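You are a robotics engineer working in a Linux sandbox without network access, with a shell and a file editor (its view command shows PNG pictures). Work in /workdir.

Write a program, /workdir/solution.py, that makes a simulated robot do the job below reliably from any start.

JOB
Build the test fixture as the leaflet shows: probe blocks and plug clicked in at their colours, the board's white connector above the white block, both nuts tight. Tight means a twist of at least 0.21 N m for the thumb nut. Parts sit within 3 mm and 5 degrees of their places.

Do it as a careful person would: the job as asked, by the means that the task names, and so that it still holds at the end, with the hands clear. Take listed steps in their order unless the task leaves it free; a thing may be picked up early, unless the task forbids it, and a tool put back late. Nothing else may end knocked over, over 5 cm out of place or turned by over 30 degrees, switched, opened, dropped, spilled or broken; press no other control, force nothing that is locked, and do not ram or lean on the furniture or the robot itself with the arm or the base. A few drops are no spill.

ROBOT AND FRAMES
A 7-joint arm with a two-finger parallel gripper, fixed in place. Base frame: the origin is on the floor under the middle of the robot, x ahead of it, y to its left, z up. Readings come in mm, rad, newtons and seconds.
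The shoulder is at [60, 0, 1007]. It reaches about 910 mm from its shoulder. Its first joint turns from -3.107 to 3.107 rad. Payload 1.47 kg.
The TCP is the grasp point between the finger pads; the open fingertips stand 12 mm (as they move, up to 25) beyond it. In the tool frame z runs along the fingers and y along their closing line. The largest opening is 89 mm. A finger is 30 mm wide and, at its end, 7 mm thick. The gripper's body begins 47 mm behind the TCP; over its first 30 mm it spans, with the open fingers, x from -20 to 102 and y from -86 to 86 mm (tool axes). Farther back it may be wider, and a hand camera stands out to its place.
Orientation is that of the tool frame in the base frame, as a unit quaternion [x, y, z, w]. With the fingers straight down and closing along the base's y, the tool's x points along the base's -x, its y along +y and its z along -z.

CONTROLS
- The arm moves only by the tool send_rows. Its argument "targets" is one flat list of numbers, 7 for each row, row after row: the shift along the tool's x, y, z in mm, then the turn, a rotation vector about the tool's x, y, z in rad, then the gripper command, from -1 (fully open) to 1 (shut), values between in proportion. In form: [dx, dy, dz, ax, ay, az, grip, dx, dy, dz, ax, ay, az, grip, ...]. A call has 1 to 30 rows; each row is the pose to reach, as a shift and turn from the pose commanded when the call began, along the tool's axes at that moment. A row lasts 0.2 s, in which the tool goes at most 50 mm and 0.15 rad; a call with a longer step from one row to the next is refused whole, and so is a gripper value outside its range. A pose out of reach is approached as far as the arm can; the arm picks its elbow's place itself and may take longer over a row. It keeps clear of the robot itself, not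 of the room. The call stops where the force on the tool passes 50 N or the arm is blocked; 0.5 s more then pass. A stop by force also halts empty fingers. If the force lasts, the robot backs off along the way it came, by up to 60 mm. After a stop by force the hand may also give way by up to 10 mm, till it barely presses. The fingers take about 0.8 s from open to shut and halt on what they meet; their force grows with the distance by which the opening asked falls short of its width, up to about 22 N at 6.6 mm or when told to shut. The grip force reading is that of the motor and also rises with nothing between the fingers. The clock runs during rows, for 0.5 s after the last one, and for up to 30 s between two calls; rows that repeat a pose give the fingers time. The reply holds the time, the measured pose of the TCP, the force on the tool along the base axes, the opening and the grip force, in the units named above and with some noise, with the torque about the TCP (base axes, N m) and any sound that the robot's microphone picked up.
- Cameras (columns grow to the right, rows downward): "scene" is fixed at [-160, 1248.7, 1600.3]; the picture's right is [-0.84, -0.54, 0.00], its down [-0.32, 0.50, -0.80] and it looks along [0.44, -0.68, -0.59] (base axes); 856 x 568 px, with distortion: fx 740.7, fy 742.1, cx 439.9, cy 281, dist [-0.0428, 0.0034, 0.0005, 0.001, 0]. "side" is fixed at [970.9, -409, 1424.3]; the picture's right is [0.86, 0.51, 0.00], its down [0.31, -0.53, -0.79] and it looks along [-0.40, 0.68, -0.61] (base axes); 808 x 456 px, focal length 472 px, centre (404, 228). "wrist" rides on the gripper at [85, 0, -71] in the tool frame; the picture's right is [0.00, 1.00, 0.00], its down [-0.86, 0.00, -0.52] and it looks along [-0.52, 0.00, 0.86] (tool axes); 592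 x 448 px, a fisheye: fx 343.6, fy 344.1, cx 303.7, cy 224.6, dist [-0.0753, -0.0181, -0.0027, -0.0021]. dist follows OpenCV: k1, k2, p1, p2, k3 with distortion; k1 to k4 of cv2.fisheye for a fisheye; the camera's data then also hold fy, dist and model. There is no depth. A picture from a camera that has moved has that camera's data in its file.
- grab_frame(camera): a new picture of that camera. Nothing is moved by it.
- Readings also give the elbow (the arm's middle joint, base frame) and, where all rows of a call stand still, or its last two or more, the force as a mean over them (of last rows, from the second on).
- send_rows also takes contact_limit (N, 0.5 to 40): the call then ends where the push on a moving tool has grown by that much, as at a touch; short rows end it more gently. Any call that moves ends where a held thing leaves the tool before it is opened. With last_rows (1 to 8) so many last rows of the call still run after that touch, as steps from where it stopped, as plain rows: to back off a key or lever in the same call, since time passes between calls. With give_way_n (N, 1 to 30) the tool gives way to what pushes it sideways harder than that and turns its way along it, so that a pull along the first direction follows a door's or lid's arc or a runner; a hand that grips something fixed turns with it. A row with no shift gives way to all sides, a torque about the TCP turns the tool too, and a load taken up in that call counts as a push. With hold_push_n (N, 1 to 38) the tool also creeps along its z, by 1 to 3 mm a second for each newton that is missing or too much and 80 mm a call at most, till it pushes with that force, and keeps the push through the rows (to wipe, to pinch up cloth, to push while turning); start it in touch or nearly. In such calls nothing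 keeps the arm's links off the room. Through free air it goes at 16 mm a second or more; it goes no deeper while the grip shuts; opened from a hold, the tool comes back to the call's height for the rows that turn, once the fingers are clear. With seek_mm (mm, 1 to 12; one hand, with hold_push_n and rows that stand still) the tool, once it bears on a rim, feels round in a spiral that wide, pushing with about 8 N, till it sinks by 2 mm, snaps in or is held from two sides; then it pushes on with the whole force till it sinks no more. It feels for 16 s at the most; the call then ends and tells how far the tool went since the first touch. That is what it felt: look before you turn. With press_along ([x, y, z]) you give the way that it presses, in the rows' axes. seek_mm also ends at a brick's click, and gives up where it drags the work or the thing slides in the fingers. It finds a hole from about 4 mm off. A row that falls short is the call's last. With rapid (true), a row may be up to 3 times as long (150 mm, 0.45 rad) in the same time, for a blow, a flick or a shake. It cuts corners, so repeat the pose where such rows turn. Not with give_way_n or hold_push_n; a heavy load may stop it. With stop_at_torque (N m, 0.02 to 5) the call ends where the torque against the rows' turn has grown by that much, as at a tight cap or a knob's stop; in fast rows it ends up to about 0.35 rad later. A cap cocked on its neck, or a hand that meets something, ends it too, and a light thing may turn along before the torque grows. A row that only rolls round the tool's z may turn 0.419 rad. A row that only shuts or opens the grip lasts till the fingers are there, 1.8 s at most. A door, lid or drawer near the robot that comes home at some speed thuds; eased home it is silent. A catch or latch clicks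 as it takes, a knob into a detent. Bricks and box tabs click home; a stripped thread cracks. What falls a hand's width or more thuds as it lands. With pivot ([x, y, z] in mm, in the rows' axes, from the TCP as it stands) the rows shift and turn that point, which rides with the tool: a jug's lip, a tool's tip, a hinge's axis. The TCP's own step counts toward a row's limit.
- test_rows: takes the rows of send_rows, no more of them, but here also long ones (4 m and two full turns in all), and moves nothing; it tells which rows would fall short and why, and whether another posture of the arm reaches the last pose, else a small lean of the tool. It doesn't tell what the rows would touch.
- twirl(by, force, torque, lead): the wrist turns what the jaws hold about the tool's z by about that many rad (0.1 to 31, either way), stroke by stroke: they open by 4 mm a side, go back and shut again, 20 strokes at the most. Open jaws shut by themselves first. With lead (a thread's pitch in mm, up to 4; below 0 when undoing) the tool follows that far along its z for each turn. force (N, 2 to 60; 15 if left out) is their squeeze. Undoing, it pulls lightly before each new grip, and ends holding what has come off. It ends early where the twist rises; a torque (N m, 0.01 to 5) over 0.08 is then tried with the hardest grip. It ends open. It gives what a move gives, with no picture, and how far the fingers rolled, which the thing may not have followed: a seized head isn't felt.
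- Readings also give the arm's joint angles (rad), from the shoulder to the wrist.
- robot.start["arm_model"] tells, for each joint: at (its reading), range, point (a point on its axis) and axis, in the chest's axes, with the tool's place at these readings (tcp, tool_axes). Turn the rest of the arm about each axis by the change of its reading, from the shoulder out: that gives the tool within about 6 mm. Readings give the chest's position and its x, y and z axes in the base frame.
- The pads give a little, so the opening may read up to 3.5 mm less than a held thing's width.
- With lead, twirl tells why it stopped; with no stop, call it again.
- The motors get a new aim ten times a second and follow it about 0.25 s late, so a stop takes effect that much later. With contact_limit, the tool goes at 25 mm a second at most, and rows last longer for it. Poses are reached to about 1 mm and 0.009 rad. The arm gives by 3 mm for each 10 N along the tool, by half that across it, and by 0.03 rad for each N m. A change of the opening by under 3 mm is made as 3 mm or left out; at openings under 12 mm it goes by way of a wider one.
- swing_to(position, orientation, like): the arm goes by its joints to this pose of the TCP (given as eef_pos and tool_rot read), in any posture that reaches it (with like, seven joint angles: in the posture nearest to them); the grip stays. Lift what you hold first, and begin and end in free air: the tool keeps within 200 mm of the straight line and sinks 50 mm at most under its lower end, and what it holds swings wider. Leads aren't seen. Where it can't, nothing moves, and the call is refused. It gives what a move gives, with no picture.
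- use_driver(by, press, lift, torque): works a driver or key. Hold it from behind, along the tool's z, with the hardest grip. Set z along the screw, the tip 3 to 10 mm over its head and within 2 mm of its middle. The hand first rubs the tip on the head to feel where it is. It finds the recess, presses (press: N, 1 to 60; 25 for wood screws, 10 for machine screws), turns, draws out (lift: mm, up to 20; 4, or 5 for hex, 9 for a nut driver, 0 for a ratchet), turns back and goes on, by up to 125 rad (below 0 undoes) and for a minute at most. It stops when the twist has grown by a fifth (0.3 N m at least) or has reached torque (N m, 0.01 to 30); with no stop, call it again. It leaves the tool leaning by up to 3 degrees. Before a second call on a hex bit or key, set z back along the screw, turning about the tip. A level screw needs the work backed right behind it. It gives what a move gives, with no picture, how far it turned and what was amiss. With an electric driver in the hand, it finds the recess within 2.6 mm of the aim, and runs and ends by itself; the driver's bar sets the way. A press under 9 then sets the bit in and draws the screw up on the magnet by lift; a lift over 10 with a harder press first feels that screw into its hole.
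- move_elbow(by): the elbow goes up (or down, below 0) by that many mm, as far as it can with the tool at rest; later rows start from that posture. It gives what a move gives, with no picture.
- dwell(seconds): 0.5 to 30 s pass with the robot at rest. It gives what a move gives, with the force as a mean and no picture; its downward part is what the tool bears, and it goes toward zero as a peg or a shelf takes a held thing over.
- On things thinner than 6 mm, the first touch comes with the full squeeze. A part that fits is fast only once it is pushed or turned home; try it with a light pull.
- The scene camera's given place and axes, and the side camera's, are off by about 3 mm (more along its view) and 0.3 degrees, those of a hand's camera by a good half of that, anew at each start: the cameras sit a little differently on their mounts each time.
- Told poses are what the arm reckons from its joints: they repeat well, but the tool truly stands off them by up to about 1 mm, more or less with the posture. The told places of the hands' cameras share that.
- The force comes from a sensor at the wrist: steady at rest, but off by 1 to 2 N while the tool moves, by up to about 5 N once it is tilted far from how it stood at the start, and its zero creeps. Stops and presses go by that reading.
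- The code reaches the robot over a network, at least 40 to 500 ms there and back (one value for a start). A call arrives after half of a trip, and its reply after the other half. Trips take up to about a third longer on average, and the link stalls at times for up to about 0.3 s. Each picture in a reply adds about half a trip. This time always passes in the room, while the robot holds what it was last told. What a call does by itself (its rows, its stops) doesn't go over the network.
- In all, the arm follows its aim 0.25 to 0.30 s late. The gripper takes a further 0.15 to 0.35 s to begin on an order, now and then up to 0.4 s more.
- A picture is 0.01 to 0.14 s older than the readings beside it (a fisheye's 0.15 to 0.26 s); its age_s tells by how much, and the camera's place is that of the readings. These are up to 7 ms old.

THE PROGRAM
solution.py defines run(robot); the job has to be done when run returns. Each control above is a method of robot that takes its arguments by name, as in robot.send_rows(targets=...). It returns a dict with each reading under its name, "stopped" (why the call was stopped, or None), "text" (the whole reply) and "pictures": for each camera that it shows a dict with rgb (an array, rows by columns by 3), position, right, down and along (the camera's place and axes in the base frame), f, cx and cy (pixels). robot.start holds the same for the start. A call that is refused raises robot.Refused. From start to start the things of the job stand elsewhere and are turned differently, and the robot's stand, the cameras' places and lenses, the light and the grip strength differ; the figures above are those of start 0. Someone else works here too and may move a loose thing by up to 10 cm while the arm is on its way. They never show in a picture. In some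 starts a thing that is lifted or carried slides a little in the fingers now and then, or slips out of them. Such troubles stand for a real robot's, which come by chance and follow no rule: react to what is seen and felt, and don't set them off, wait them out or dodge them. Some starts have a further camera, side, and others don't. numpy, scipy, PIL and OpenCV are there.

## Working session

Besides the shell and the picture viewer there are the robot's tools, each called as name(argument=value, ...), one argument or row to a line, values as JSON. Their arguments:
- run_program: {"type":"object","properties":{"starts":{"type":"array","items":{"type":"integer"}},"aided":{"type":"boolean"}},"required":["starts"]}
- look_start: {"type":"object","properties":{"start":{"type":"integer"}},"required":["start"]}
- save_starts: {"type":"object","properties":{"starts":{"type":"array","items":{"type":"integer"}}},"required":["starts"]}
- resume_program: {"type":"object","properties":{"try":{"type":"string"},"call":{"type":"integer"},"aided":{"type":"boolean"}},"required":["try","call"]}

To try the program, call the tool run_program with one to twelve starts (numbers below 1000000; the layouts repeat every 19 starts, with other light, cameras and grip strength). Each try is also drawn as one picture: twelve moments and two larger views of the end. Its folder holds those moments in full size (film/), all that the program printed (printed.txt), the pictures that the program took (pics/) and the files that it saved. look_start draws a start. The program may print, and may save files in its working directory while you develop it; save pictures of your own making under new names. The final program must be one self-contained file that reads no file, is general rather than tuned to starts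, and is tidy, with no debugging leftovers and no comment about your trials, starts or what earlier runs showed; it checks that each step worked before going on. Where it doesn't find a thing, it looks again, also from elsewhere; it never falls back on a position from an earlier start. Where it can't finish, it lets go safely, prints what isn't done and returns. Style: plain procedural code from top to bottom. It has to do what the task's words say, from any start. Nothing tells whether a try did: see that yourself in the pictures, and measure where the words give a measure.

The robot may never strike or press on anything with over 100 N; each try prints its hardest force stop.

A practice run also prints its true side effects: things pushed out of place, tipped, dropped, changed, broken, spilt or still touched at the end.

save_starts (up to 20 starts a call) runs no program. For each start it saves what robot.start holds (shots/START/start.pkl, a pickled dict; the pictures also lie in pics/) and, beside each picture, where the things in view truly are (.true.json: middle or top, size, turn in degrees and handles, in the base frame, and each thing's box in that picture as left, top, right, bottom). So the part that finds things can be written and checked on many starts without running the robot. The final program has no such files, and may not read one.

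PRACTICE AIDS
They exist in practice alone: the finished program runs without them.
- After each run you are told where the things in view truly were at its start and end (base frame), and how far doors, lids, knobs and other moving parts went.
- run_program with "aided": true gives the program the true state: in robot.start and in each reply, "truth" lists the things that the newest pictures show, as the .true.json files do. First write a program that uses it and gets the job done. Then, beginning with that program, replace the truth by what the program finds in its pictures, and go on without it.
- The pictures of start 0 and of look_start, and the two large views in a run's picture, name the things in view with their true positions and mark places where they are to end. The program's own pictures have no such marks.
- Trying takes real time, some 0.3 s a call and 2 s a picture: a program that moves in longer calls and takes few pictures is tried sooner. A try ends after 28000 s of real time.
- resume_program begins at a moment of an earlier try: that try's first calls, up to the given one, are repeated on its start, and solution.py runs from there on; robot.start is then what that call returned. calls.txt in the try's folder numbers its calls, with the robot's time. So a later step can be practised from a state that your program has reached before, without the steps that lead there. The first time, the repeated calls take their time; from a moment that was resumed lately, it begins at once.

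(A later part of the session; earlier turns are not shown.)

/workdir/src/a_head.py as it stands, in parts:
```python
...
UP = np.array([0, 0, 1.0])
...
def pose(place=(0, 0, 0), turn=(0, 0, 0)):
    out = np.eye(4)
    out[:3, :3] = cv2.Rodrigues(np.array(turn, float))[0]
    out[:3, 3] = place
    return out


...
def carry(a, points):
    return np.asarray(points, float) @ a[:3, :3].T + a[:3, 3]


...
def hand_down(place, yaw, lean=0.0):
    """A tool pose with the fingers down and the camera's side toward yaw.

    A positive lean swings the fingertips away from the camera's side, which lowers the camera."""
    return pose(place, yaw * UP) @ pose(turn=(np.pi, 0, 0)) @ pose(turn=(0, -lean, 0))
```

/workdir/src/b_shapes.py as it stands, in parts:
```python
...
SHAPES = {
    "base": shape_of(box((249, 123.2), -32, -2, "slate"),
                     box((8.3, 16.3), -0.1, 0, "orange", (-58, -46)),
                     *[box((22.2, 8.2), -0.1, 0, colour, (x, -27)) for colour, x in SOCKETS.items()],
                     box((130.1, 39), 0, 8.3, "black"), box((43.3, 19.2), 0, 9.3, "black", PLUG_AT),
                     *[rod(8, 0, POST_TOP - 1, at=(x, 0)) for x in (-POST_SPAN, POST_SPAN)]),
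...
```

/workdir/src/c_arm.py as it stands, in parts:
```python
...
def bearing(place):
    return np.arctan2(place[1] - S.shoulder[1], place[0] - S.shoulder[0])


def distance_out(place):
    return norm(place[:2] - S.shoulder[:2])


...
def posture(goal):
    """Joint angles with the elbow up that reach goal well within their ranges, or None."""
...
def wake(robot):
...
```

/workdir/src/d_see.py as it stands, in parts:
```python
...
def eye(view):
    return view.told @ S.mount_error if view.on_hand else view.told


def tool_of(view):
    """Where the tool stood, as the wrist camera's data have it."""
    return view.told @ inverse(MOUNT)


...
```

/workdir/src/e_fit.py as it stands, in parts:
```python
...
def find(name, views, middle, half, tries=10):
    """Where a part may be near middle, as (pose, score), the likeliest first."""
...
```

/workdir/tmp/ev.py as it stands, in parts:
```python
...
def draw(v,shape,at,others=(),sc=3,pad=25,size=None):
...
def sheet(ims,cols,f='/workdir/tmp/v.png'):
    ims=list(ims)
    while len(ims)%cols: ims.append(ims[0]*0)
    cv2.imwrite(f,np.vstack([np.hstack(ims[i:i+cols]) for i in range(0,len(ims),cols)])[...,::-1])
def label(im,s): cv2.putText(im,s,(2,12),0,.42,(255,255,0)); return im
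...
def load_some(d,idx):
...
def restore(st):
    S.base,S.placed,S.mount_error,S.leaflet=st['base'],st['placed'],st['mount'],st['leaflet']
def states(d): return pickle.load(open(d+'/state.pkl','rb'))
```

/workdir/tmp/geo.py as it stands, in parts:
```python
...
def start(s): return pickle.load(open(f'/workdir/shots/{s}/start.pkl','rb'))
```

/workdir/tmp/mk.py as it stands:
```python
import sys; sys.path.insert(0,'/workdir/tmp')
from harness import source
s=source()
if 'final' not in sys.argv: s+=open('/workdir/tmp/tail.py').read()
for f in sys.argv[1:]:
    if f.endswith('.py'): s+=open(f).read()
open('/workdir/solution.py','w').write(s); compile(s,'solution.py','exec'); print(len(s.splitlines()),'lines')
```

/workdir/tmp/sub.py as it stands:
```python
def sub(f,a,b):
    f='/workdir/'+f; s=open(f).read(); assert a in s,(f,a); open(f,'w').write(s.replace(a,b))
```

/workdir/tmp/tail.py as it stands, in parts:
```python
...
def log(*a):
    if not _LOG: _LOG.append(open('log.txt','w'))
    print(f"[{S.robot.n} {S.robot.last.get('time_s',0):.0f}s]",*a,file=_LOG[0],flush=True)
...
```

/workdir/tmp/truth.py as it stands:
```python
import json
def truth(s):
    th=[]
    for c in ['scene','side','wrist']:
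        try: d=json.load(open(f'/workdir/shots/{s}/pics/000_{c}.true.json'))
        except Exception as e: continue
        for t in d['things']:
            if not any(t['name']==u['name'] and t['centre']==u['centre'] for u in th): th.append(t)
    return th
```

run_program(
  starts=[42,43,46],
  aided=true,
)

```text
start 42: the program ran to its end; ended at 1460 s after 927 calls; force stops 0; side effects: none; picture: runs/016_start42/film.png
truly, at the start (base frame, mm): fixture base middle [650.0, 69.0, 805.0], turned 44.0 degrees; brown carrier plate middle [807.0, -98.0, 756.0], turned -45.0 degrees; sample board middle [892.0, 29.0, 758.0], turned -133.0 degrees; clear pressure plate middle [461.0, 403.0, 757.0], turned -49.0 degrees; short brass spacer middle [639.0, 322.0, 751.0], turned -105.0 degrees; long black spacer middle [589.0, 252.0, 760.0], turned -127.0 degrees; locating pin middle [677.0, 246.0, 752.0], turned -82.0 degrees; short brass spacer middle [612.0, 352.0, 751.0], turned 106.0 degrees; long black spacer middle [327.0, 284.0, 760.0], turned -48.0 degrees; locating pin middle [531.0, 93.0, 752.0], turned 56.0 degrees; red probe block middle [308.0, 203.0, 759.0], turned 173.0 degrees; yellow probe block middle [386.0, 170.0, 759.0], turned 151.0 degrees; blue probe block middle [201.0, 381.0, 759.0], turned 17.0 degrees; white probe block middle [411.0, 266.0, 759.0], turned -49.0 degrees; orange coding plug middle [656.0, -149.0, 753.0], turned -19.0 degrees; thumb nut middle [712.0, -98.0, 748.0], turned -133.0 degrees
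truly, at the end (base frame, mm): fixture base middle [650.0, 69.0, 805.0], turned 44.0 degrees; brown carrier plate middle [650.0, 69.0, 798.0], turned 44.0 degrees; sample board middle [650.0, 69.0, 824.0], turned 44.0 degrees; clear pressure plate middle [650.0, 69.0, 833.0], turned -136.0 degrees; short brass spacer middle [728.0, 144.0, 783.0], turned 59.0 degrees; long black spacer middle [572.0, -7.0, 822.0], turned -160.0 degrees; short brass spacer middle [572.0, -6.0, 783.0], turned 111.0 degrees; long black spacer middle [728.0, 143.0, 822.0], turned -78.0 degrees; red probe block middle [613.0, 33.0, 793.0], turned -136.0 degrees; yellow probe block middle [638.0, 57.0, 793.0], turned -136.0 degrees; blue probe block middle [662.0, 81.0, 793.0], turned 44.0 degrees; white probe block middle [686.0, 104.0, 793.0], turned -136.0 degrees; orange coding plug middle [619.0, -26.0, 787.0], turned -135.0 degrees; thumb nut middle [572.0, -6.0, 858.0], turned -147.0 degrees; thumb nut middle [822.0, -240.0, 748.0], turned -113.0 degrees
the blue block is no longer where it was; trying again
no way to grip the nut was found; trying again
no way to grip the nut was found; trying again
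no way to grip the nut was found; trying again
no way to grip the nut was found; trying again
no way to grip the nut was found; trying again
no way to grip the nut was found; trying again
Stopped: the nut could not be fitted. Not done: nut
calls 927 pics 188 time 1459.9 real 1915

start 43: the program ran to its end; ended at 1331 s after 735 calls; force stops 0; side effects: none; picture: runs/016_start43/film.png
truly, at the start (base frame, mm): fixture base middle [506.0, -100.0, 805.0], turned -90.0 degrees; brown carrier plate middle [451.0, -390.0, 756.0], turned -90.0 degrees; sample board middle [541.0, -390.0, 764.0], turned -90.0 degrees; clear pressure plate middle [712.0, 236.0, 757.0], turned 0.0 degrees; short brass spacer middle [519.0, 178.0, 748.0], turned -84.0 degrees; long black spacer middle [288.0, -48.0, 760.0], turned -64.0 degrees; locating pin middle [339.0, 235.0, 752.0], turned 73.0 degrees; short brass spacer middle [314.0, -109.0, 751.0], turned -11.0 degrees; long black spacer middle [377.0, -114.0, 760.0], turned 107.0 degrees; locating pin middle [604.0, -145.0, 752.0], turned -123.0 degrees; red probe block middle [541.0, 250.0, 759.0], turned 21.0 degrees; yellow probe block middle [421.0, 100.0, 759.0], turned 163.0 degrees; blue probe block middle [403.0, 303.0, 759.0], turned 95.0 degrees; white probe block middle [294.0, 173.0, 759.0], turned -46.0 degrees; orange coding plug middle [297.0, -316.0, 753.0], turned -36.0 degrees; thumb nut middle [324.0, -230.0, 748.0], turned -2.0 degrees
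truly, at the end (base frame, mm): fixture base middle [506.0, -100.0, 805.0], turned -90.0 degrees; brown carrier plate middle [506.0, -100.0, 798.0], turned 90.0 degrees; sample board middle [506.0, -100.0, 824.0], turned -90.0 degrees; clear pressure plate middle [505.0, -101.0, 833.0], turned -90.0 degrees; short brass spacer middle [506.0, -208.0, 783.0], turned 112.0 degrees; long black spacer middle [506.0, -209.0, 822.0], turned -78.0 degrees; locating pin middle [506.0, -182.0, 807.0], turned -62.0 degrees; short brass spacer middle [506.0, 8.0, 783.0], turned 16.0 degrees; long black spacer middle [506.0, 8.0, 822.0], turned 125.0 degrees; locating pin middle [506.0, -18.0, 807.0], turned 176.0 degrees; yellow probe block middle [506.0, -83.0, 793.0], turned 90.0 degrees; blue probe block middle [506.0, -117.0, 793.0], turned 90.0 degrees; white probe block middle [506.0, -151.0, 793.0], turned 90.0 degrees; orange coding plug middle [460.0, -12.0, 787.0], turned -89.0 degrees; thumb nut middle [506.0, -208.0, 858.0], turned -12.0 degrees; thumb nut middle [506.0, 8.0, 858.0], turned -45.0 degrees
the carrier slipped out of the fingers; trying again
The fixture is built and both nuts are tight.
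calls 735 pics 120 time 1330.9 real 1916

start 46: the program ran to its end; ended at 1410 s after 699 calls; force stops 0; side effects: none; picture: runs/016_start46/film.png
truly, at the start (base frame, mm): fixture base middle [456.0, -135.0, 805.0], turned 124.0 degrees; brown carrier plate middle [406.0, -440.0, 752.0], turned -93.0 degrees; sample board middle [541.0, -440.0, 764.0], turned -90.0 degrees; clear pressure plate middle [590.0, 174.0, 757.0], turned -111.0 degrees; short brass spacer middle [323.0, 198.0, 751.0], turned -11.0 degrees; long black spacer middle [434.0, 250.0, 748.0], turned 85.0 degrees; locating pin middle [292.0, 22.0, 752.0], turned -22.0 degrees; short brass spacer middle [292.0, -49.0, 751.0], turned -172.0 degrees; long black spacer middle [605.0, -249.0, 760.0], turned 57.0 degrees; locating pin middle [424.0, 108.0, 752.0], turned 91.0 degrees; red probe block middle [384.0, 137.0, 759.0], turned -99.0 degrees; yellow probe block middle [401.0, 53.0, 759.0], turned 20.0 degrees; blue probe block middle [314.0, 291.0, 759.0], turned 143.0 degrees; white probe block middle [315.0, 136.0, 759.0], turned -20.0 degrees; orange coding plug middle [288.0, -270.0, 753.0], turned -6.0 degrees; thumb nut middle [300.0, -385.0, 748.0], turned 76.0 degrees
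truly, at the end (base frame, mm): fixture base middle [456.0, -135.0, 805.0], turned 124.0 degrees; brown carrier plate middle [456.0, -135.0, 798.0], turned -56.0 degrees; sample board middle [456.0, -135.0, 824.0], turned 124.0 degrees; clear pressure plate middle [455.0, -135.0, 833.0], turned 124.0 degrees; short brass spacer middle [517.0, -225.0, 783.0], turned -83.0 degrees; long black spacer middle [395.0, -46.0, 822.0], turned -156.0 degrees; locating pin middle [502.0, -203.0, 807.0], turned -90.0 degrees; short brass spacer middle [396.0, -46.0, 783.0], turned -151.0 degrees; long black spacer middle [517.0, -225.0, 822.0], turned 57.0 degrees; locating pin middle [410.0, -67.0, 807.0], turned 36.0 degrees; red probe block middle [484.0, -177.0, 793.0], turned -56.0 degrees; yellow probe block middle [465.0, -149.0, 793.0], turned 124.0 degrees; blue probe block middle [446.0, -121.0, 793.0], turned 124.0 degrees; white probe block middle [427.0, -93.0, 793.0], turned -57.0 degrees; orange coding plug middle [543.0, -182.0, 787.0], turned 124.0 degrees; thumb nut middle [516.0, -225.0, 858.0], turned 82.0 degrees
The fixture is built and both nuts are tight.
calls 699 pics 100 time 1409.8 real 2127
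```

```bash
cd /workdir
cd runs; grep -n -A14 "blue block" 016_start42/log.txt | head -30 | cut -c1-180; grep -A40 "done clear" 016_start42/log.txt | cut -c1-200; grep -B12 -A16 "slipped" 016_start43/log.txt | cut -c1-200 | head -60
```

```text
37:[166 249s] located blue block [200.7  380.71 759.15] err [-0.3  -0.29  0.15] tilt 0/0 dyaw 0.3
38-[166 249s] plan cost 2.4 w 34/50 tip [ 0.  0. -8.] lean 0 spin -0.9 t 0.4
39:[173 258s] !! take the blue block is no longer where it was
40-[179 265s] look [201. 381.] 2
41-[185 272s] look [183. 453.] 2
42:[185 272s] located blue block [183.12 453.18 759.15] err [0.12 0.18 0.15] tilt 0/0 dyaw 0.0
43-[185 272s] plan cost 2.4 w 34/50 tip [ 0.  0. -8.] lean 0 spin 2.1 t 0.1
44-[192 282s] refit [0.32 0.11 0.17] err [0.44 0.29 0.33] tilt 0/0 dyaw -0.3 hover 0.94
45-[195 286s]   feel left 0.3  F [ 0.1 -0.2  0.3] w 50.4  
46-[197 290s] taken F [ 0.1 -0.3  0.2] w 33.8  
47-[202 302s] inhand err [0.1  0.34 0.83] tilt 0/0 dyaw 0.3 
48-[208 310s]   feel left 4.6 part [17.57 -0.02 22.63] F [ 0.2 -0.4  1. ] w 33.8 stopped in row 10: the force on the tool changed by as much as was asked; the commanded po 
49-[209 319s]   press part [17.18 -0.04 21.15] F [ 1.7  0.  -0.1] w 33.8 stopped in row 5: it sank and bears again, or is held from two sides; the commanded pose i snap
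50-[215 325s] seen 0.95 [0.29 0.59 0.3 ] [ 0. -0. -0.] err [-0.09 -0.4   0.  ] tilt 0/0 dyaw 0.1
51:[215 325s] == done blue block
52-[223 340s] look [411. 266.] 2
53-[223 340s] located white block [410.89 265.84 759.16] err [-0.11 -0.16  0.16] tilt 0/0 dyaw -0.1
54-[223 340s] plan cost 2.4 w 34/50 tip [ 0.  0. -8.] lean 0 spin -1.5 t 0.6
55-[230 350s] refit [-0.2   0.19  0.29] err [-0.32  0.03  0.45] tilt 0/0 dyaw -0.2 hover 0.96
56-[233 354s]   feel left -0.4  F [ 0.2 -0.2  0.1] w 50.4  
57-[235 358s] taken F [ 0.1 -0.1 -0.1] w 33.8  
58-[239 363s] inhand err [0.44 0.41 0.95] tilt 0/0 dyaw 0.3 
59-[245 372s]   feel left 4.9 part [51.26 -0.31 22.95] F [ 0.1 -0.3  0.9] w 33.8 stopped in row 9: the force on the tool changed by as much as was asked; the commanded pos 
60-[246 380s]   press part [51.61 -0.04 21.46] F [ 2.9 -0.2 -0.1] w 33.8 stopped in row 5: it sank and bears again, or is held from two sides; the commanded pose i snap
61-[252 386s] seen 0.88 [0.11 0.19 0.96] [ 0.01 -0.01 -0.  ] err [0.33 0.25 0.  ] tilt 0/0 dyaw 0.1
62-[252 386s] == done white block
63-[259 399s] look [639. 323.] 2
64-[259 399s] located brass spacer [611.61 351.59 751.03] err [-0.39 -0.41  0.03] tilt 0/0 dyaw 0.0
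65-[259 399s] plan cost 2.9 w 18/34 tip [ 0.   0.  -1.5] lean 23 spin -1.6 t 1.3
[636 949s] == done clear plate
[644 959s] look [712. -98.] 2
[644 959s] located nut [712.48 -97.71 747.97] err [ 0.48  0.29 -0.03] tilt 0/0 dyaw 0.0
[644 959s] plan cost 1.5 w 30/46 tip [ 0.  0. -6.] lean 0 spin -0.1 t 0.0
[653 968s] refit [-0.09 -0.17  0.09] err [0.39 0.12 0.06] tilt 0/0 dyaw 0.0 hover 0.89
[656 973s]   feel left 0.8  F [0.3 0.1 0.3] w 46.1  
[658 976s] taken F [0.3 0.1 0. ] w 29.9  
[663 982s] inhand err [-0.47  0.24 -0.13] tilt 0/3 dyaw 0.0 
[669 990s]   feel left 0.2 part [-108.13    0.2    98.16] F [ 0.3 -0.2  0.1] w 29.9  
[670 991s]   feel left 2.5 part [-107.84   -0.14   93.36] F [0.1 0.1 0.4] w 29.9 stopped in row 2: the force on the tool changed by as much as was asked; the commanded pos 
[678 1160s] tighten True [571.9  -6.4 876.4] F [ 0.4 -0.1  0.3] w 44.6 the twist at the wrist rose to the torque asked for 
[684 1166s] seen 0.97 [ 0.14  0.09 -0.09] [ 0.   -0.01 -0.  ] err [ 0.11 -0.35  0.01] tilt 0/0 dyaw 0.0
[684 1166s] == done nut
[690 1173s] look [ 822. -239.] 2
[690 1173s] located nut [ 822.41 -239.73  747.94] err [ 250.41 -233.73 -110.06] tilt 0/0 dyaw 0.0
[690 1173s] plan None
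[724 1214s] survey 10
[724 1214s] free spot [358. 544. 740.]
[724 1214s] plan None
[731 1222s] look [ 822. -240.] 2
[731 1222s] located nut [ 822.64 -239.72  748.  ] err [0.64 0.28 0.  ] tilt 0/0 dyaw 0.0
[731 1222s] plan None
[764 1262s] survey 10
[764 1262s] free spot [358. 544. 740.]
[764 1262s] plan None
[771 1271s] look [ 823. -240.] 2
[771 1271s] located nut [ 822.53 -239.71  748.01] err [0.53 0.29 0.01] tilt 0/0 dyaw 0.0
[771 1271s] plan None
[805 1312s] survey 10
[805 1312s] free spot [358. 544. 740.]
[805 1312s] plan None
[812 1322s] look [ 823. -240.] 2
[812 1322s] located nut [ 822.54 -239.61  748.01] err [0.54 0.39 0.01] tilt 0/0 dyaw 0.0
[812 1322s] plan None
[845 1361s] survey 10
[845 1361s] free spot [358. 544. 740.]
[845 1361s] plan None
[852 1370s] look [ 823. -240.] 2
[852 1370s] located nut [ 822.38 -239.53  747.97] err [ 0.38  0.47 -0.03] tilt 0/0 dyaw 0.0
[852 1370s] plan None
[885 1409s] survey 10
[349 504s]   feel left -0.3  F [-0.4 -0.7 -0.5] w 33.5  
[351 507s] taken F [-0.1 -0.7 -1.3] w 16.8  
[358 520s] inhand err [-0.19 -0.14  0.38] tilt 0/179 dyaw 0.0 
[364 527s]   feel left -0.1 part [108.72  -0.33 100.88] F [-0.2 -0.6 -0.9] w 16.8  
[365 532s]   feel left 1.8 part [108.8    0.05  10.91] F [-1.3 -0.7  4. ] w 16.8  
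[371 539s] seen 0.95 [ 0.1  -0.3   0.06] [ 0.01 -0.   -0.  ] err [ 0.31 -0.21  0.01] tilt 0/180 dyaw 0.0
[371 539s] == done brass spacer
[378 548s] look [ 451. -390.] 2
[378 548s] located carrier [ 451.05 -390.14  756.11] err [ 0.05 -0.14  0.11] tilt 1/0 dyaw -0.0
[378 548s] plan cost 1.4 w 56/72 tip [-10.    0.  -11.5] lean 0 spin -0.8 t 0.8
[386 558s] refit [-0.06  0.04  0.09] err [-0.01 -0.09  0.2 ] tilt 0/0 dyaw -0.0 hover 0.71
[389 563s]   feel left 0.1  F [-0.2 -0.4 -0.6] w 72.0  
[391 566s] !! take the carrier slipped out of the fingers
[398 575s] look [ 451. -380.] 2
[398 575s] located carrier [ 452.82 -388.69  756.2 ] err [-0.18  0.31  0.2 ] tilt 0/0 dyaw -0.4
[398 575s] plan cost 1.8 w 56/72 tip [-10.   0.  -7.] lean 0 spin 2.4 t 0.1
[405 586s] refit [-0.   -0.07  0.08] err [-0.19  0.24  0.28] tilt 1/0 dyaw -0.4 hover 0.72
[408 590s]   feel left -0.1  F [ 0.  -0.5 -0.5] w 71.5  
[410 594s] taken F [ 0.  -0.5 -1.8] w 56.0  
[415 603s] inhand err [ 0.34 -0.51 -0.03] tilt 0/0 dyaw -0.1 
[421 610s]   feel left -0.0 part [ 0.59  0.39 94.02] F [-0.3 -0.8 -1.3] w 56.0  
[422 612s]   feel left 58.3 part [ 0.69  0.41 82.32] F [-0.5 -0.8 -0.9] w 56.0 stopped in row 5: the force on the tool changed by as much as was asked; the commanded pos 
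[423 618s]   press part [ 0.45 -0.05 25.53] F [-0.5 -0.3 -0.5] w 56.0 stopped in row 5: it sank and bears again, or is held from two sides; the commanded pose i 
[429 624s] seen 0.72 [ 0.14 -0.28  0.15] [-0. -0. -0.] err [ 0.38 -0.21  0.  ] tilt 0/0 dyaw -0.0
[429 624s] == done carrier
[436 636s] look [ 604. -145.] 2
[436 636s] located pin [ 604.1  -145.48  752.56] err [ 0.1  -0.48  0.56] tilt 0/0 dyaw 0.0
[436 636s] plan cost 2.4 w 14/30 tip [ 0.  0. -3.] lean 0 spin -0.3 t 0.5
[444 645s] refit [-0.15  0.21  0.14] err [-0.05 -0.28  0.7 ] tilt 0/0 dyaw 0.0 hover 0.99
```

View /workdir/runs/016_start43/film.png

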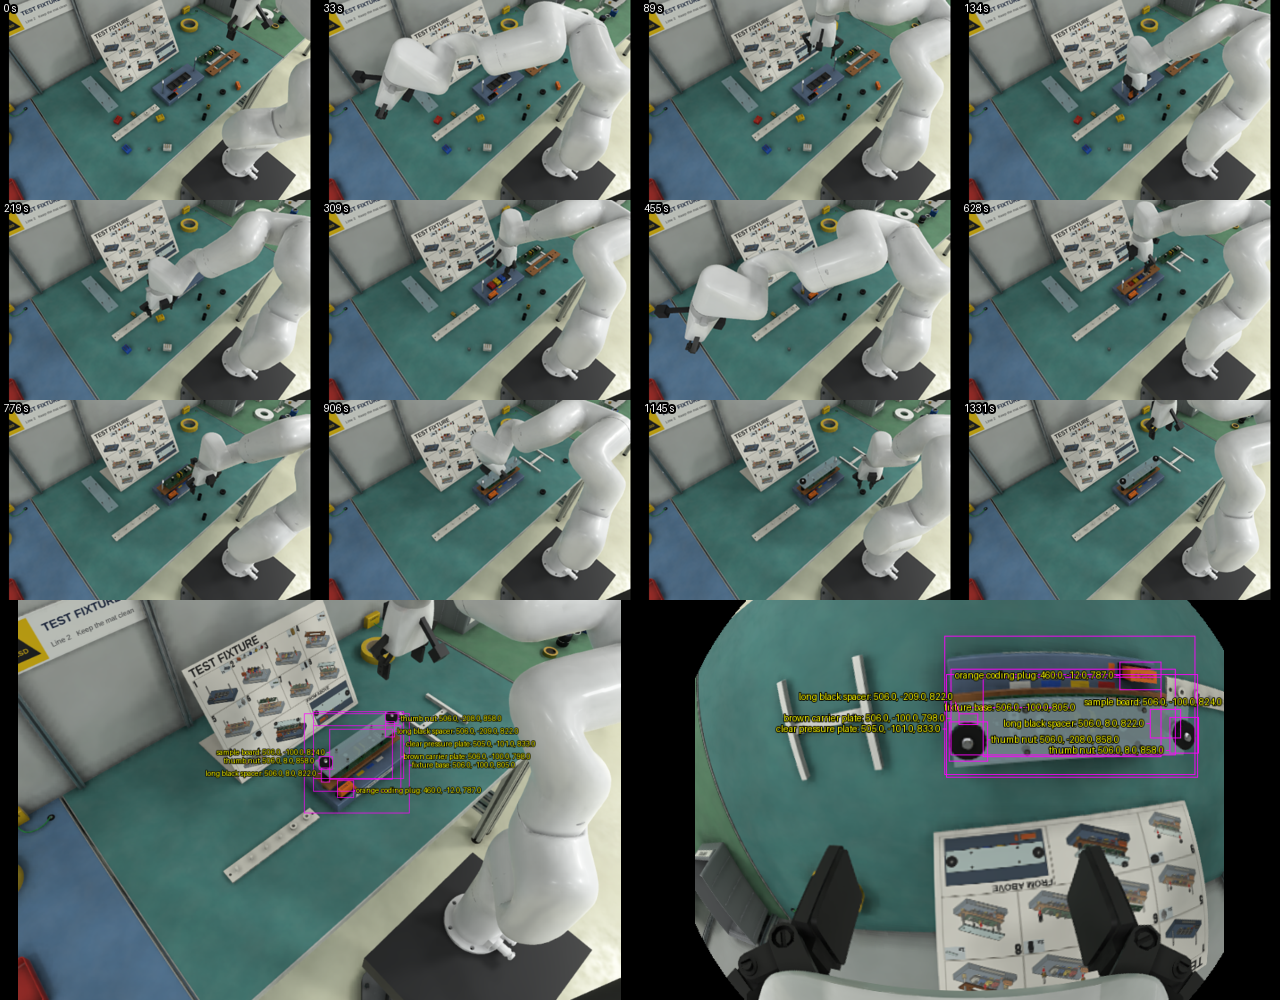

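```bash
cd /workdir; cat > tmp/logs.py <<'E'
import sys,re,glob,collections
seen=collections.defaultdict(list); hov=collections.defaultdict(list)
for d in sys.argv[1:]:
    name=None; L=open(d+'/log.txt').read().splitlines(); out=[]; looks=0
    for l in L:
        m=re.search(r'located ([a-z ]+) \[',l)
        if m: name=m.group(1)
        m=re.search(r'seen ([\d.]+) \[([^\]]*)\]',l)
        if m: seen[name].append((float(m.group(1)),round(max(abs(float(x)) for x in m.group(2).split()),1)))
        m=re.search(r'hover ([\d.]+)',l)
        if m: hov[name].append(float(m.group(1)))
        flag=any(k in l for k in('!!','SLID','BASE','free spot','set down','None','tighten False')) or ('survey' in l and name)
        m=re.search(r'plan cost ([\d.]+)',l); flag|=bool(m and float(m.group(1))>4)
        m=re.search(r'(inhand|refit .*\]) err \[([^\]]*)\] tilt (\d+)/(\d+)',l)
        if m:
            e=max(abs(float(x)) for x in m.group(2).split()); t=int(m.group(4)); t=min(t,180-t)
            flag|=(2<e<60) or abs(t-int(m.group(3)))>3 and e<60
        flag|='press' in l and 'it sank and bears again' not in l or ('press' in l and ('block' in name or name=='plug') and 'snap' not in l)
        if flag: out.append(f'   {name}: '+re.sub(r'; the commanded.*','',re.sub(r' +',' ',l))[:190])
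    print(d,L[-1][:40],'presses',sum('press' in l for l in L),'inhand',sum('inhand' in l for l in L)); print('\n'.join(out[:25]))
for n in seen: print(f'{n:13s} seen min {min(seen[n])} maxoff {max(o for s,o in seen[n])} hover min {min(hov[n])}')
E
python tmp/logs.py runs/016_start4*; cat > tmp/t17.py <<'E'
exec(open('/workdir/tmp/ev.py').read())
from geo import start
from truth import truth
for s in range(19):
    wake(SimpleNamespace(start=start(s))); T=truth(s); b=[t for t in T if t['name']=='fixture base'][0]; B=pose((*b['centre'][:2],772),np.radians(b['yaw'])*UP); o=[]
    for x in(-108,108):
        p=carry(B,(x,0,0)); zs=[z for z in range(870,1000,10) if posture(hand_down((*p[:2],z),bearing(p))) is not None]; o.append((int(distance_out(p)),zs[0],zs[-1]) if zs else None)
    print(s,o,'nuts',[int(distance_out(np.array(t['centre']))) for t in T if 'nut' in t['name']])
E
python tmp/t17.py
```

```text
0 [(554, 870, 990), None] nuts [609]
1 [(662, 870, 990), (454, 870, 990)] nuts [466]
2 [(495, 870, 990), (667, 870, 990)] nuts [511]
3 [(561, 870, 990), (427, 870, 990)] nuts [662]
4 [(512, 870, 990), (683, 870, 980)] nuts [659]
5 [(445, 870, 990), (492, 870, 990)] nuts [350]
6 [(445, 870, 990), (491, 870, 990)] nuts [405]
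7 [(523, 870, 990), (614, 870, 990)] nuts [680]
8 [(508, 870, 990), (338, 870, 990)] nuts [453]
9 [(614, 870, 990), (650, 870, 990)] nuts [543]
10 [(583, 870, 990), (369, 870, 990)] nuts [602]
11 [(372, 870, 990), (583, 870, 990)] nuts [545]
12 [(642, 870, 990), (613, 870, 990)] nuts [438]
13 [(346, 870, 990), (562, 870, 990)] nuts [604]
14 [(538, 870, 990), (360, 870, 990)] nuts [512]
15 [(472, 870, 990), (669, 870, 990)] nuts [472]
16 [(603, 870, 990), (524, 870, 990)] nuts [613]
17 [(621, 870, 990), (415, 870, 990)] nuts [508]
18 [(269, 870, 990), (451, 870, 990)] nuts [421]Traceback (most recent call last):
  File "/workdir/tmp/logs.py", line 13, in <module>
    m=re.search(r'plan cost ([\d.]+)',l); flag|=bool(m and float(m.group(1))>4)
                                          ^^^^^^^^^^^^^^^^^^^^^^^^^^^^^^^^^^^^^
TypeError: unsupported operand type(s) for |=: 'NoneType' and 'bool'
```

```bash
cd /workdir; sed -i "s/or ('survey' in l and name)/or bool('survey' in l and name)/; s/flag|='press' in l/flag|=name is not None and 'press' in l/" tmp/logs.py; sed -i "s/flag|=name is not None and 'press' in l and/flag|='press' in l and/" tmp/logs.py; python tmp/logs.py runs/016_start4*; grep -c . runs/016_start42/calls.txt; sed -n 672,684p runs/016_start42/calls.txt | cut -c1-150
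```

```text
runs/016_start42 [925 1457s] plan None presses 5 inhand 15
   blue block: [173 258s] !! take the blue block is no longer where it was
   board: [439 662s] plan None
   board: [472 705s] survey 10
   board: [472 705s] free spot [248. 470. 740.]
   board: [472 705s] plan cost 5.6 w 22/38 tip [-0. -0. 6.] lean 60 spin -0.8 t 17.8
   board: [493 759s] set down
   nut: [690 1173s] plan None
   nut: [724 1214s] survey 10
   nut: [724 1214s] free spot [358. 544. 740.]
   nut: [724 1214s] plan None
   nut: [731 1222s] plan None
   nut: [764 1262s] survey 10
   nut: [764 1262s] free spot [358. 544. 740.]
   nut: [764 1262s] plan None
   nut: [771 1271s] plan None
   nut: [805 1312s] survey 10
   nut: [805 1312s] free spot [358. 544. 740.]
   nut: [805 1312s] plan None
   nut: [812 1322s] plan None
   nut: [845 1361s] survey 10
   nut: [845 1361s] free spot [358. 544. 740.]
   nut: [845 1361s] plan None
   nut: [852 1370s] plan None
   nut: [885 1409s] survey 10
   nut: [885 1409s] free spot [358. 544. 740.]
runs/016_start43 [733 1328s] == done nut presses 7 inhand 16
   yellow block: [161 233s] inhand err [-0.2 -0.26 5.68] tilt 0/0 dyaw 0.2 SLID [-1.18 0.14 4.9 ] [ 0.03 -0.25 0.04] err [-0.34 0.95 0.78] tilt 0/0 dyaw 0.2
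   brass spacer: [325 463s] survey 8
   brass spacer: [338 484s] plan cost 8.4 w 18/34 tip [ 8. 0. -4.5] lean 30 spin -0.3 t 5.6
   carrier: [391 566s] !! take the carrier slipped out of the fingers
runs/016_start46 [697 1407s] == done nut presses 10 inhand 18
   red block: [122 201s] press part [-51.53 -0.7 22.51] F [-5.5 -6. 9.3] w 34.0 
   red block: [135 234s] press part [-51.75 -0.25 22.22] F [-0.8 0. 7.2] w 34.0 
   blue block: [217 364s] inhand err [ 0.37 -0.68 0.07] tilt 0/0 dyaw -0.3 SLID [-5.04 0.06 4.94] [-0.02 -2.69 -0.02] err [-2.45 3.46 -4.9 ] tilt 3/0 dyaw -0.3
   carrier: [351 566s] plan cost 4.2 w 56/72 tip [-10. 0. 0.5] lean 0 spin -0.7 t 1.6
   carrier: [378 626s] press part [-1.42 0.34 23.79] F [-2.9 2.9 11.6] w 55.9 
   black spacer: [533 841s] plan cost 5.8 w 18/34 tip [-0. 0. 9.] lean 60 spin 2.4 t 4.4
   black spacer: [559 907s] press part [106.88 0.28 52.48] F [-1. 9.1 1.2] w 16.8 
plug          seen min (0.96, 0.5) maxoff 0.7 hover min 0.93
red block     seen min (0.85, 0.4) maxoff 0.7 hover min 0.94
yellow block  seen min (0.9, 0.6) maxoff 0.8 hover min 0.92
blue block    seen min (0.9, 0.8) maxoff 1.0 hover min 0.93
white block   seen min (0.82, 0.6) maxoff 1.0 hover min 0.95
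brass spacer  seen min (0.72, 0.6) maxoff 1.0 hover min 0.6
carrier       seen min (0.72, 0.3) maxoff 1.6 hover min 0.71
pin           seen min (0.29, 0.2) maxoff 0.8 hover min 0.97
board         seen min (0.63, 0.3) maxoff 0.3 hover min 0.57
black spacer  seen min (0.52, 0.9) maxoff 0.9 hover min 0.83
clear plate   seen min (0.92, 0.5) maxoff 1.3 hover min 0.94
nut           seen min (0.92, 0.2) maxoff 0.7 hover min 0.89
927
672 993.3 s send_rows
673 994.3 s send_rows
674 995.2 s send_rows
675 996.2 s send_rows
676 1061.2 s twirl
677 1123.8 s twirl
678 1159.6 s twirl
679 1161.0 s send_rows
680 1162.1 s send_rows
681 1163.2 s send_rows
682 1164.5 s send_rows
683 1165.7 s send_rows
684 1165.9 s grab_frame
```

```bash
cd /workdir; grep -B3 -A22 "located red" runs/016_start46/log.txt | cut -c1-230 | tail -22;  grep -A16 "located blue" runs/016_start46/log.txt | cut -c1-230 | tail -12; grep -A14 "located carrier" runs/016_start46/log.txt | cut -c1-230; grep -A14 "533 841s. plan" runs/016_start46/log.txt | cut -c1-230; grep -B12 -A12 "325 463s" runs/016_start43/log.txt | cut -c1-200
```

```text
[99 153s] plan cost 2.4 w 34/50 tip [ 0.  0. -8.] lean 0 spin 1.0 t 0.4
[106 162s] refit [ 0.37 -0.36  0.12] err [-0.14 -0.94  0.23] tilt 0/0 dyaw -0.4 hover 0.97
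[109 167s]   feel left -0.2  F [-0.1 -0.1 -0.2] w 49.7  
[111 170s] taken F [ 0.  -0.3 -0.4] w 34.0  
[115 175s] inhand err [ 0.68 -0.38  0.12] tilt 0/1 dyaw -0.7 
[121 184s]   feel left 7.6 part [-51.53   0.06  25.61] F [ 1.1 -1.9 -0.4] w 34.0 stopped in row 9: the force on the tool changed by as much as was asked; the commanded pos 
[122 201s]   press part [-51.53  -0.7   22.51] F [-5.5 -6.   9.3] w 34.0  
[128 207s] inhand err [ 1.14 -0.58  0.23] tilt 0/0 dyaw -0.3 
[134 216s]   feel left 4.4 part [-51.39  -0.33  22.41] F [ 0.3 -0.4  0.6] w 34.0 stopped in row 10: the force on the tool changed by as much as was asked; the commanded po 
[135 234s]   press part [-51.75  -0.25  22.22] F [-0.8  0.   7.2] w 34.0  
[141 240s] inhand err [ 0.29 -0.44  0.23] tilt 0/0 dyaw 0.4 
[147 249s]   feel left 4.5 part [-51.41  -0.14  22.51] F [-0.1 -0.2  0.4] w 34.0 stopped in row 10: the force on the tool changed by as much as was asked; the commanded po 
[148 258s]   press part [-51.97   0.09  20.63] F [ 2.4 -0.8 -1. ] w 34.0 stopped in row 5: it sank and bears again, or is held from two sides; the commanded pose i snap
[154 265s] seen 0.96 [ 0.73 -0.32  0.38] [ 0.  0. -0.] err [ 0.44 -0.36  0.01] tilt 0/0 dyaw -0.1
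[154 265s] == done red block
[162 277s] look [401.  53.] 2
[162 277s] located yellow block [401.09  52.17 759.12] err [ 0.09 -0.83  0.12] tilt 0/0 dyaw -0.5
[162 277s] plan cost 2.4 w 34/50 tip [ 0.  0. -8.] lean 0 spin 0.2 t 0.4
[170 287s] refit [-0.08 -0.09  0.16] err [ 0.01 -0.92  0.28] tilt 0/0 dyaw -0.4 hover 0.97
[173 292s]   feel left -0.1  F [-0.3  0.  -0.1] w 50.4  
[175 295s] taken F [-0.2  0.1 -0.5] w 34.5  
[179 302s] inhand err [ 0.66 -0.82  0.28] tilt 0/1 dyaw -0.9 
[217 364s] inhand err [ 0.37 -0.68  0.07] tilt 0/0 dyaw -0.3 SLID [-5.04  0.06  4.94] [-0.02 -2.69 -0.02] err [-2.45  3.46 -4.9 ] tilt 3/0 dyaw -0.3
[224 374s]   feel left 6.1 part [16.81 -0.2  24.09] F [ 0.2 -0.1  0.2] w 34.0 stopped in row 9: the force on the tool changed by as much as was asked; the commanded pos 
[225 380s]   press part [21.66 -0.06 16.19] F [ 0.9 -0.7  0.7] w 34.0 stopped in row 5: it sank and bears again, or is held from two sides; the commanded pose i snap
[231 387s] seen 0.92 [-0.99  0.37  0.31] [ 0.01  0.01 -0.  ] err [-0.48  0.08  0.01] tilt 0/0 dyaw -0.1
[231 387s] == done blue block
[238 397s] look [315. 137.] 2
[238 397s] located white block [315.11 135.88 759.14] err [ 0.11 -0.12  0.14] tilt 0/0 dyaw -0.6
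[238 397s] plan cost 2.3 w 34/50 tip [ 0.  0. -8.] lean 0 spin -0.8 t 0.6
[245 406s] refit [-0.1   0.25  0.26] err [0.01 0.13 0.4 ] tilt 0/0 dyaw -0.5 hover 0.95
[248 411s]   feel left 0.1  F [-0.3 -0.1 -0.2] w 49.7  
[250 414s] taken F [-0.1 -0.1 -0.6] w 34.0  
[254 419s] inhand err [0.17 0.19 1.3 ] tilt 0/0 dyaw -0.2 
[351 566s] located carrier [ 405.83 -440.28  751.47] err [-0.17 -0.28 -0.53] tilt 16/16 dyaw -0.1
[351 566s] plan cost 4.2 w 56/72 tip [-10.    0.    0.5] lean 0 spin -0.7 t 1.6
[360 579s] refit [-0.02  0.12  0.06] err [-0.19 -0.16 -0.47] tilt 16/16 dyaw -0.1 hover 0.74
[363 584s]   feel left -0.4  F [-0.2 -0.1 -1. ] w 72.0  
[365 588s] taken F [-0.3 -0.4 -2.2] w 55.9  
[370 594s] inhand err [ 0.05  0.22 -0.2 ] tilt 0/1 dyaw -0.3 
[376 602s]   feel left -0.1 part [-0.1   0.04 93.89] F [ 0.1  0.3 -0.9] w 55.9  
[377 605s]   feel left 48.4 part [-0.46  0.34 72.35] F [ 0.8 -0.5 -2. ] w 55.9 stopped in row 8: the force on the tool changed by as much as was asked; the commanded pos 
[378 626s]   press part [-1.42  0.34 23.79] F [-2.9  2.9 11.6] w 55.9  
[384 634s] seen 0.74 [-1.63  0.24  0.1 ] [-0. -0. -0.] err [ 1.   -0.03  0.01] tilt 0/0 dyaw -0.1
[384 634s] == done carrier
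[391 645s] look [292.  22.] 2
[391 645s] located pin [292.23  21.47 752.53] err [ 0.23 -0.53  0.53] tilt 0/0 dyaw 0.0
[391 645s] plan cost 2.4 w 14/30 tip [ 0.  0. -3.] lean 0 spin -0.1 t 0.5
[399 655s] refit [-0.18 -0.19 -0.  ] err [ 0.05 -0.71  0.53] tilt 0/0 dyaw 0.0 hover 0.98
[533 841s] plan cost 5.8 w 18/34 tip [-0.  0.  9.] lean 60 spin 2.4 t 4.4
[541 858s] refit [0.08 0.37 0.15] err [0.43 0.45 0.82] tilt 90/90 dyaw 0.0 hover 0.83
[544 863s]   feel left -0.1  F [-0.5 -0.9 -1.8] w 34.0  
[546 866s] taken F [-0.8 -0.8 -2.2] w 16.8  
[551 878s] inhand err [ 0.28 -0.3   0.82] tilt 0/1 dyaw 0.0 
[557 886s]   feel left 0.3 part [107.7   -0.43 110.32] F [-1.1 -0.5 -4.6] w 16.8  
[558 890s]   feel left 5.1 part [107.8   -1.02  52.84] F [-1.  -1.2 -4.1] w 16.8 stopped in row 16: the force on the tool changed by as much as was asked; the commanded po 
[559 907s]   press part [106.88   0.28  52.48] F [-1.   9.1  1.2] w 16.8  
[565 914s] seen 0.52 [-0.21 -0.89  0.2 ] [ 0. -0. -0.] err [-0.24  0.62  0.02] tilt 0/0 dyaw 0.0
[565 914s] == done black spacer
[572 925s] look [590. 174.] 2
[572 925s] located clear plate [589.66 174.28 757.11] err [-0.34  0.28  0.11] tilt 0/0 dyaw -0.0
[572 925s] plan cost 1.2 w 56/72 tip [0.  0.  1.5] lean 0 spin 0.9 t 0.5
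[579 934s] refit [ 0.16 -0.03  0.03] err [-0.18  0.25  0.14] tilt 0/0 dyaw -0.1 hover 0.96
[582 939s]   feel left -0.5  F [-0.2 -0.2  0.2] w 72.0  
[257 375s] plan cost 2.8 w 18/34 tip [ 0.   0.  -1.5] lean 23 spin -0.1 t 1.1
[262 382s] refit [-0.02  0.02  0.14] err [ 0.41 -0.    0.12] tilt 0/0 dyaw 0.0 hover 0.96
[265 386s]   feel left 0.3  F [-0.5 -0.5 -0.4] w 34.0  
[267 389s] taken F [-0.4 -0.6 -0.9] w 17.2  
[271 394s] inhand err [ 0.36 -0.2  -0.16] tilt 0/0 dyaw 0.0 
[273 398s]   feel left 0.7 part [-107.77   -0.13  101.76] F [-0.1 -0.2 -0.8] w 17.2  
[274 404s]   feel left 2.7 part [-107.68    0.38   10.96] F [-0.2 -0.5  0.1] w 17.2 stopped in row 24: the force on the tool changed by as much as was asked; the commanded po 
[280 410s] seen 0.94 [ 0.59 -0.3   0.31] [ 0.    0.01 -0.  ] err [0.44 0.79 0.  ] tilt 0/0 dyaw 0.0
[280 410s] == done brass spacer
[287 418s] look [520. 179.] 2
[293 424s] look [417.  92.] 2
[299 431s] look [520. 178.] 2
[325 463s] survey 8
[332 474s] look [ 773. -456.] 2
[338 484s] look [520. 179.] 2
[338 484s] located brass spacer [519.6  177.8  748.91] err [ 0.6  -0.2   0.91] tilt 90/90 dyaw 0.0
[338 484s] plan cost 8.4 w 18/34 tip [ 8.   0.  -4.5] lean 30 spin -0.3 t 5.6
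[346 499s] refit [-0.07 -0.14 -0.07] err [ 0.53 -0.34  0.84] tilt 90/90 dyaw 0.0 hover 0.60
[349 504s]   feel left -0.3  F [-0.4 -0.7 -0.5] w 33.5  
[351 507s] taken F [-0.1 -0.7 -1.3] w 16.8  
[358 520s] inhand err [-0.19 -0.14  0.38] tilt 0/179 dyaw 0.0 
[364 527s]   feel left -0.1 part [108.72  -0.33 100.88] F [-0.2 -0.6 -0.9] w 16.8  
[365 532s]   feel left 1.8 part [108.8    0.05  10.91] F [-1.3 -0.7  4. ] w 16.8  
[371 539s] seen 0.95 [ 0.1  -0.3   0.06] [ 0.01 -0.   -0.  ] err [ 0.31 -0.21  0.01] tilt 0/180 dyaw 0.0
[371 539s] == done brass spacer
```

```bash
cd /workdir; cat > tmp/t18.py <<'E'
exec(open('/workdir/tmp/ev.py').read())
ims=[]
r='runs/016_start43'; restore(states(r)[0]); D=load_some(r,lambda k,m:m['tag']=='look brass spacer' and 280<m['call']<340 and m['cam']=='wrist')
for i in range(0,len(D),2):
    V=[d['v'] for d in D[i:i+2]]; mid=(eye(V[0])[:3,3]+eye(V[1])[:3,3])/2; F=find('brass spacer',V,mid,190); print(D[i]['call'],[(a[:3,3].round(),round(s,2),round(a[2,2])) for a,s in F[:3]])
    if F: ims+=[label(draw(v,SHAPES['brass spacer'],F[0][0],size=290),f'{F[0][1]:.2f}') for v in V]
for r,call in(('runs/016_start46',217),('runs/016_start43',161)):
    st=[s for s in states(r) if s['what']=='inhand' and s['call']==call][0]; restore(st); v=load_some(r,[st['pic']])[0]['v']; n=st['held']['name']
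    ims+=[label(draw(v,SHAPES[n],tool_of(v)@h,size=290,pad=30),t) for h,t in((st['before'],'before'),(st['held']['pose'],'after'))]
sheet(ims,5)
E
python tmp/t18.py
```

```text
284 [(array([520., 178., 749.]), np.float64(0.71), 0), (array([504.,  -5., 757.]), np.float64(0.28), 1), (array([450., -21., 753.]), np.float64(0.14), 1)]
290 [(array([520., 178., 748.]), np.float64(0.76), 0), (array([492., -94., 746.]), np.float64(0.33), 0), (array([520.,   1., 757.]), np.float64(0.28), 1)]
296 [(array([520., 178., 750.]), np.float64(0.69), 0), (array([504.,  -4., 758.]), np.float64(0.27), 1), (array([449., -20., 754.]), np.float64(0.1), 1)]
329 [(array([ 766., -469.,  748.]), np.float64(0.47), 0), (array([ 767., -514.,  753.]), np.float64(0.41), 0), (array([ 856., -519.,  748.]), np.float64(0.35), 0)]
335 [(array([520., 178., 749.]), np.float64(0.73), 0), (array([505.,  -5., 756.]), np.float64(0.25), 1), (array([451., -11., 748.]), np.float64(0.05), 1)]
```

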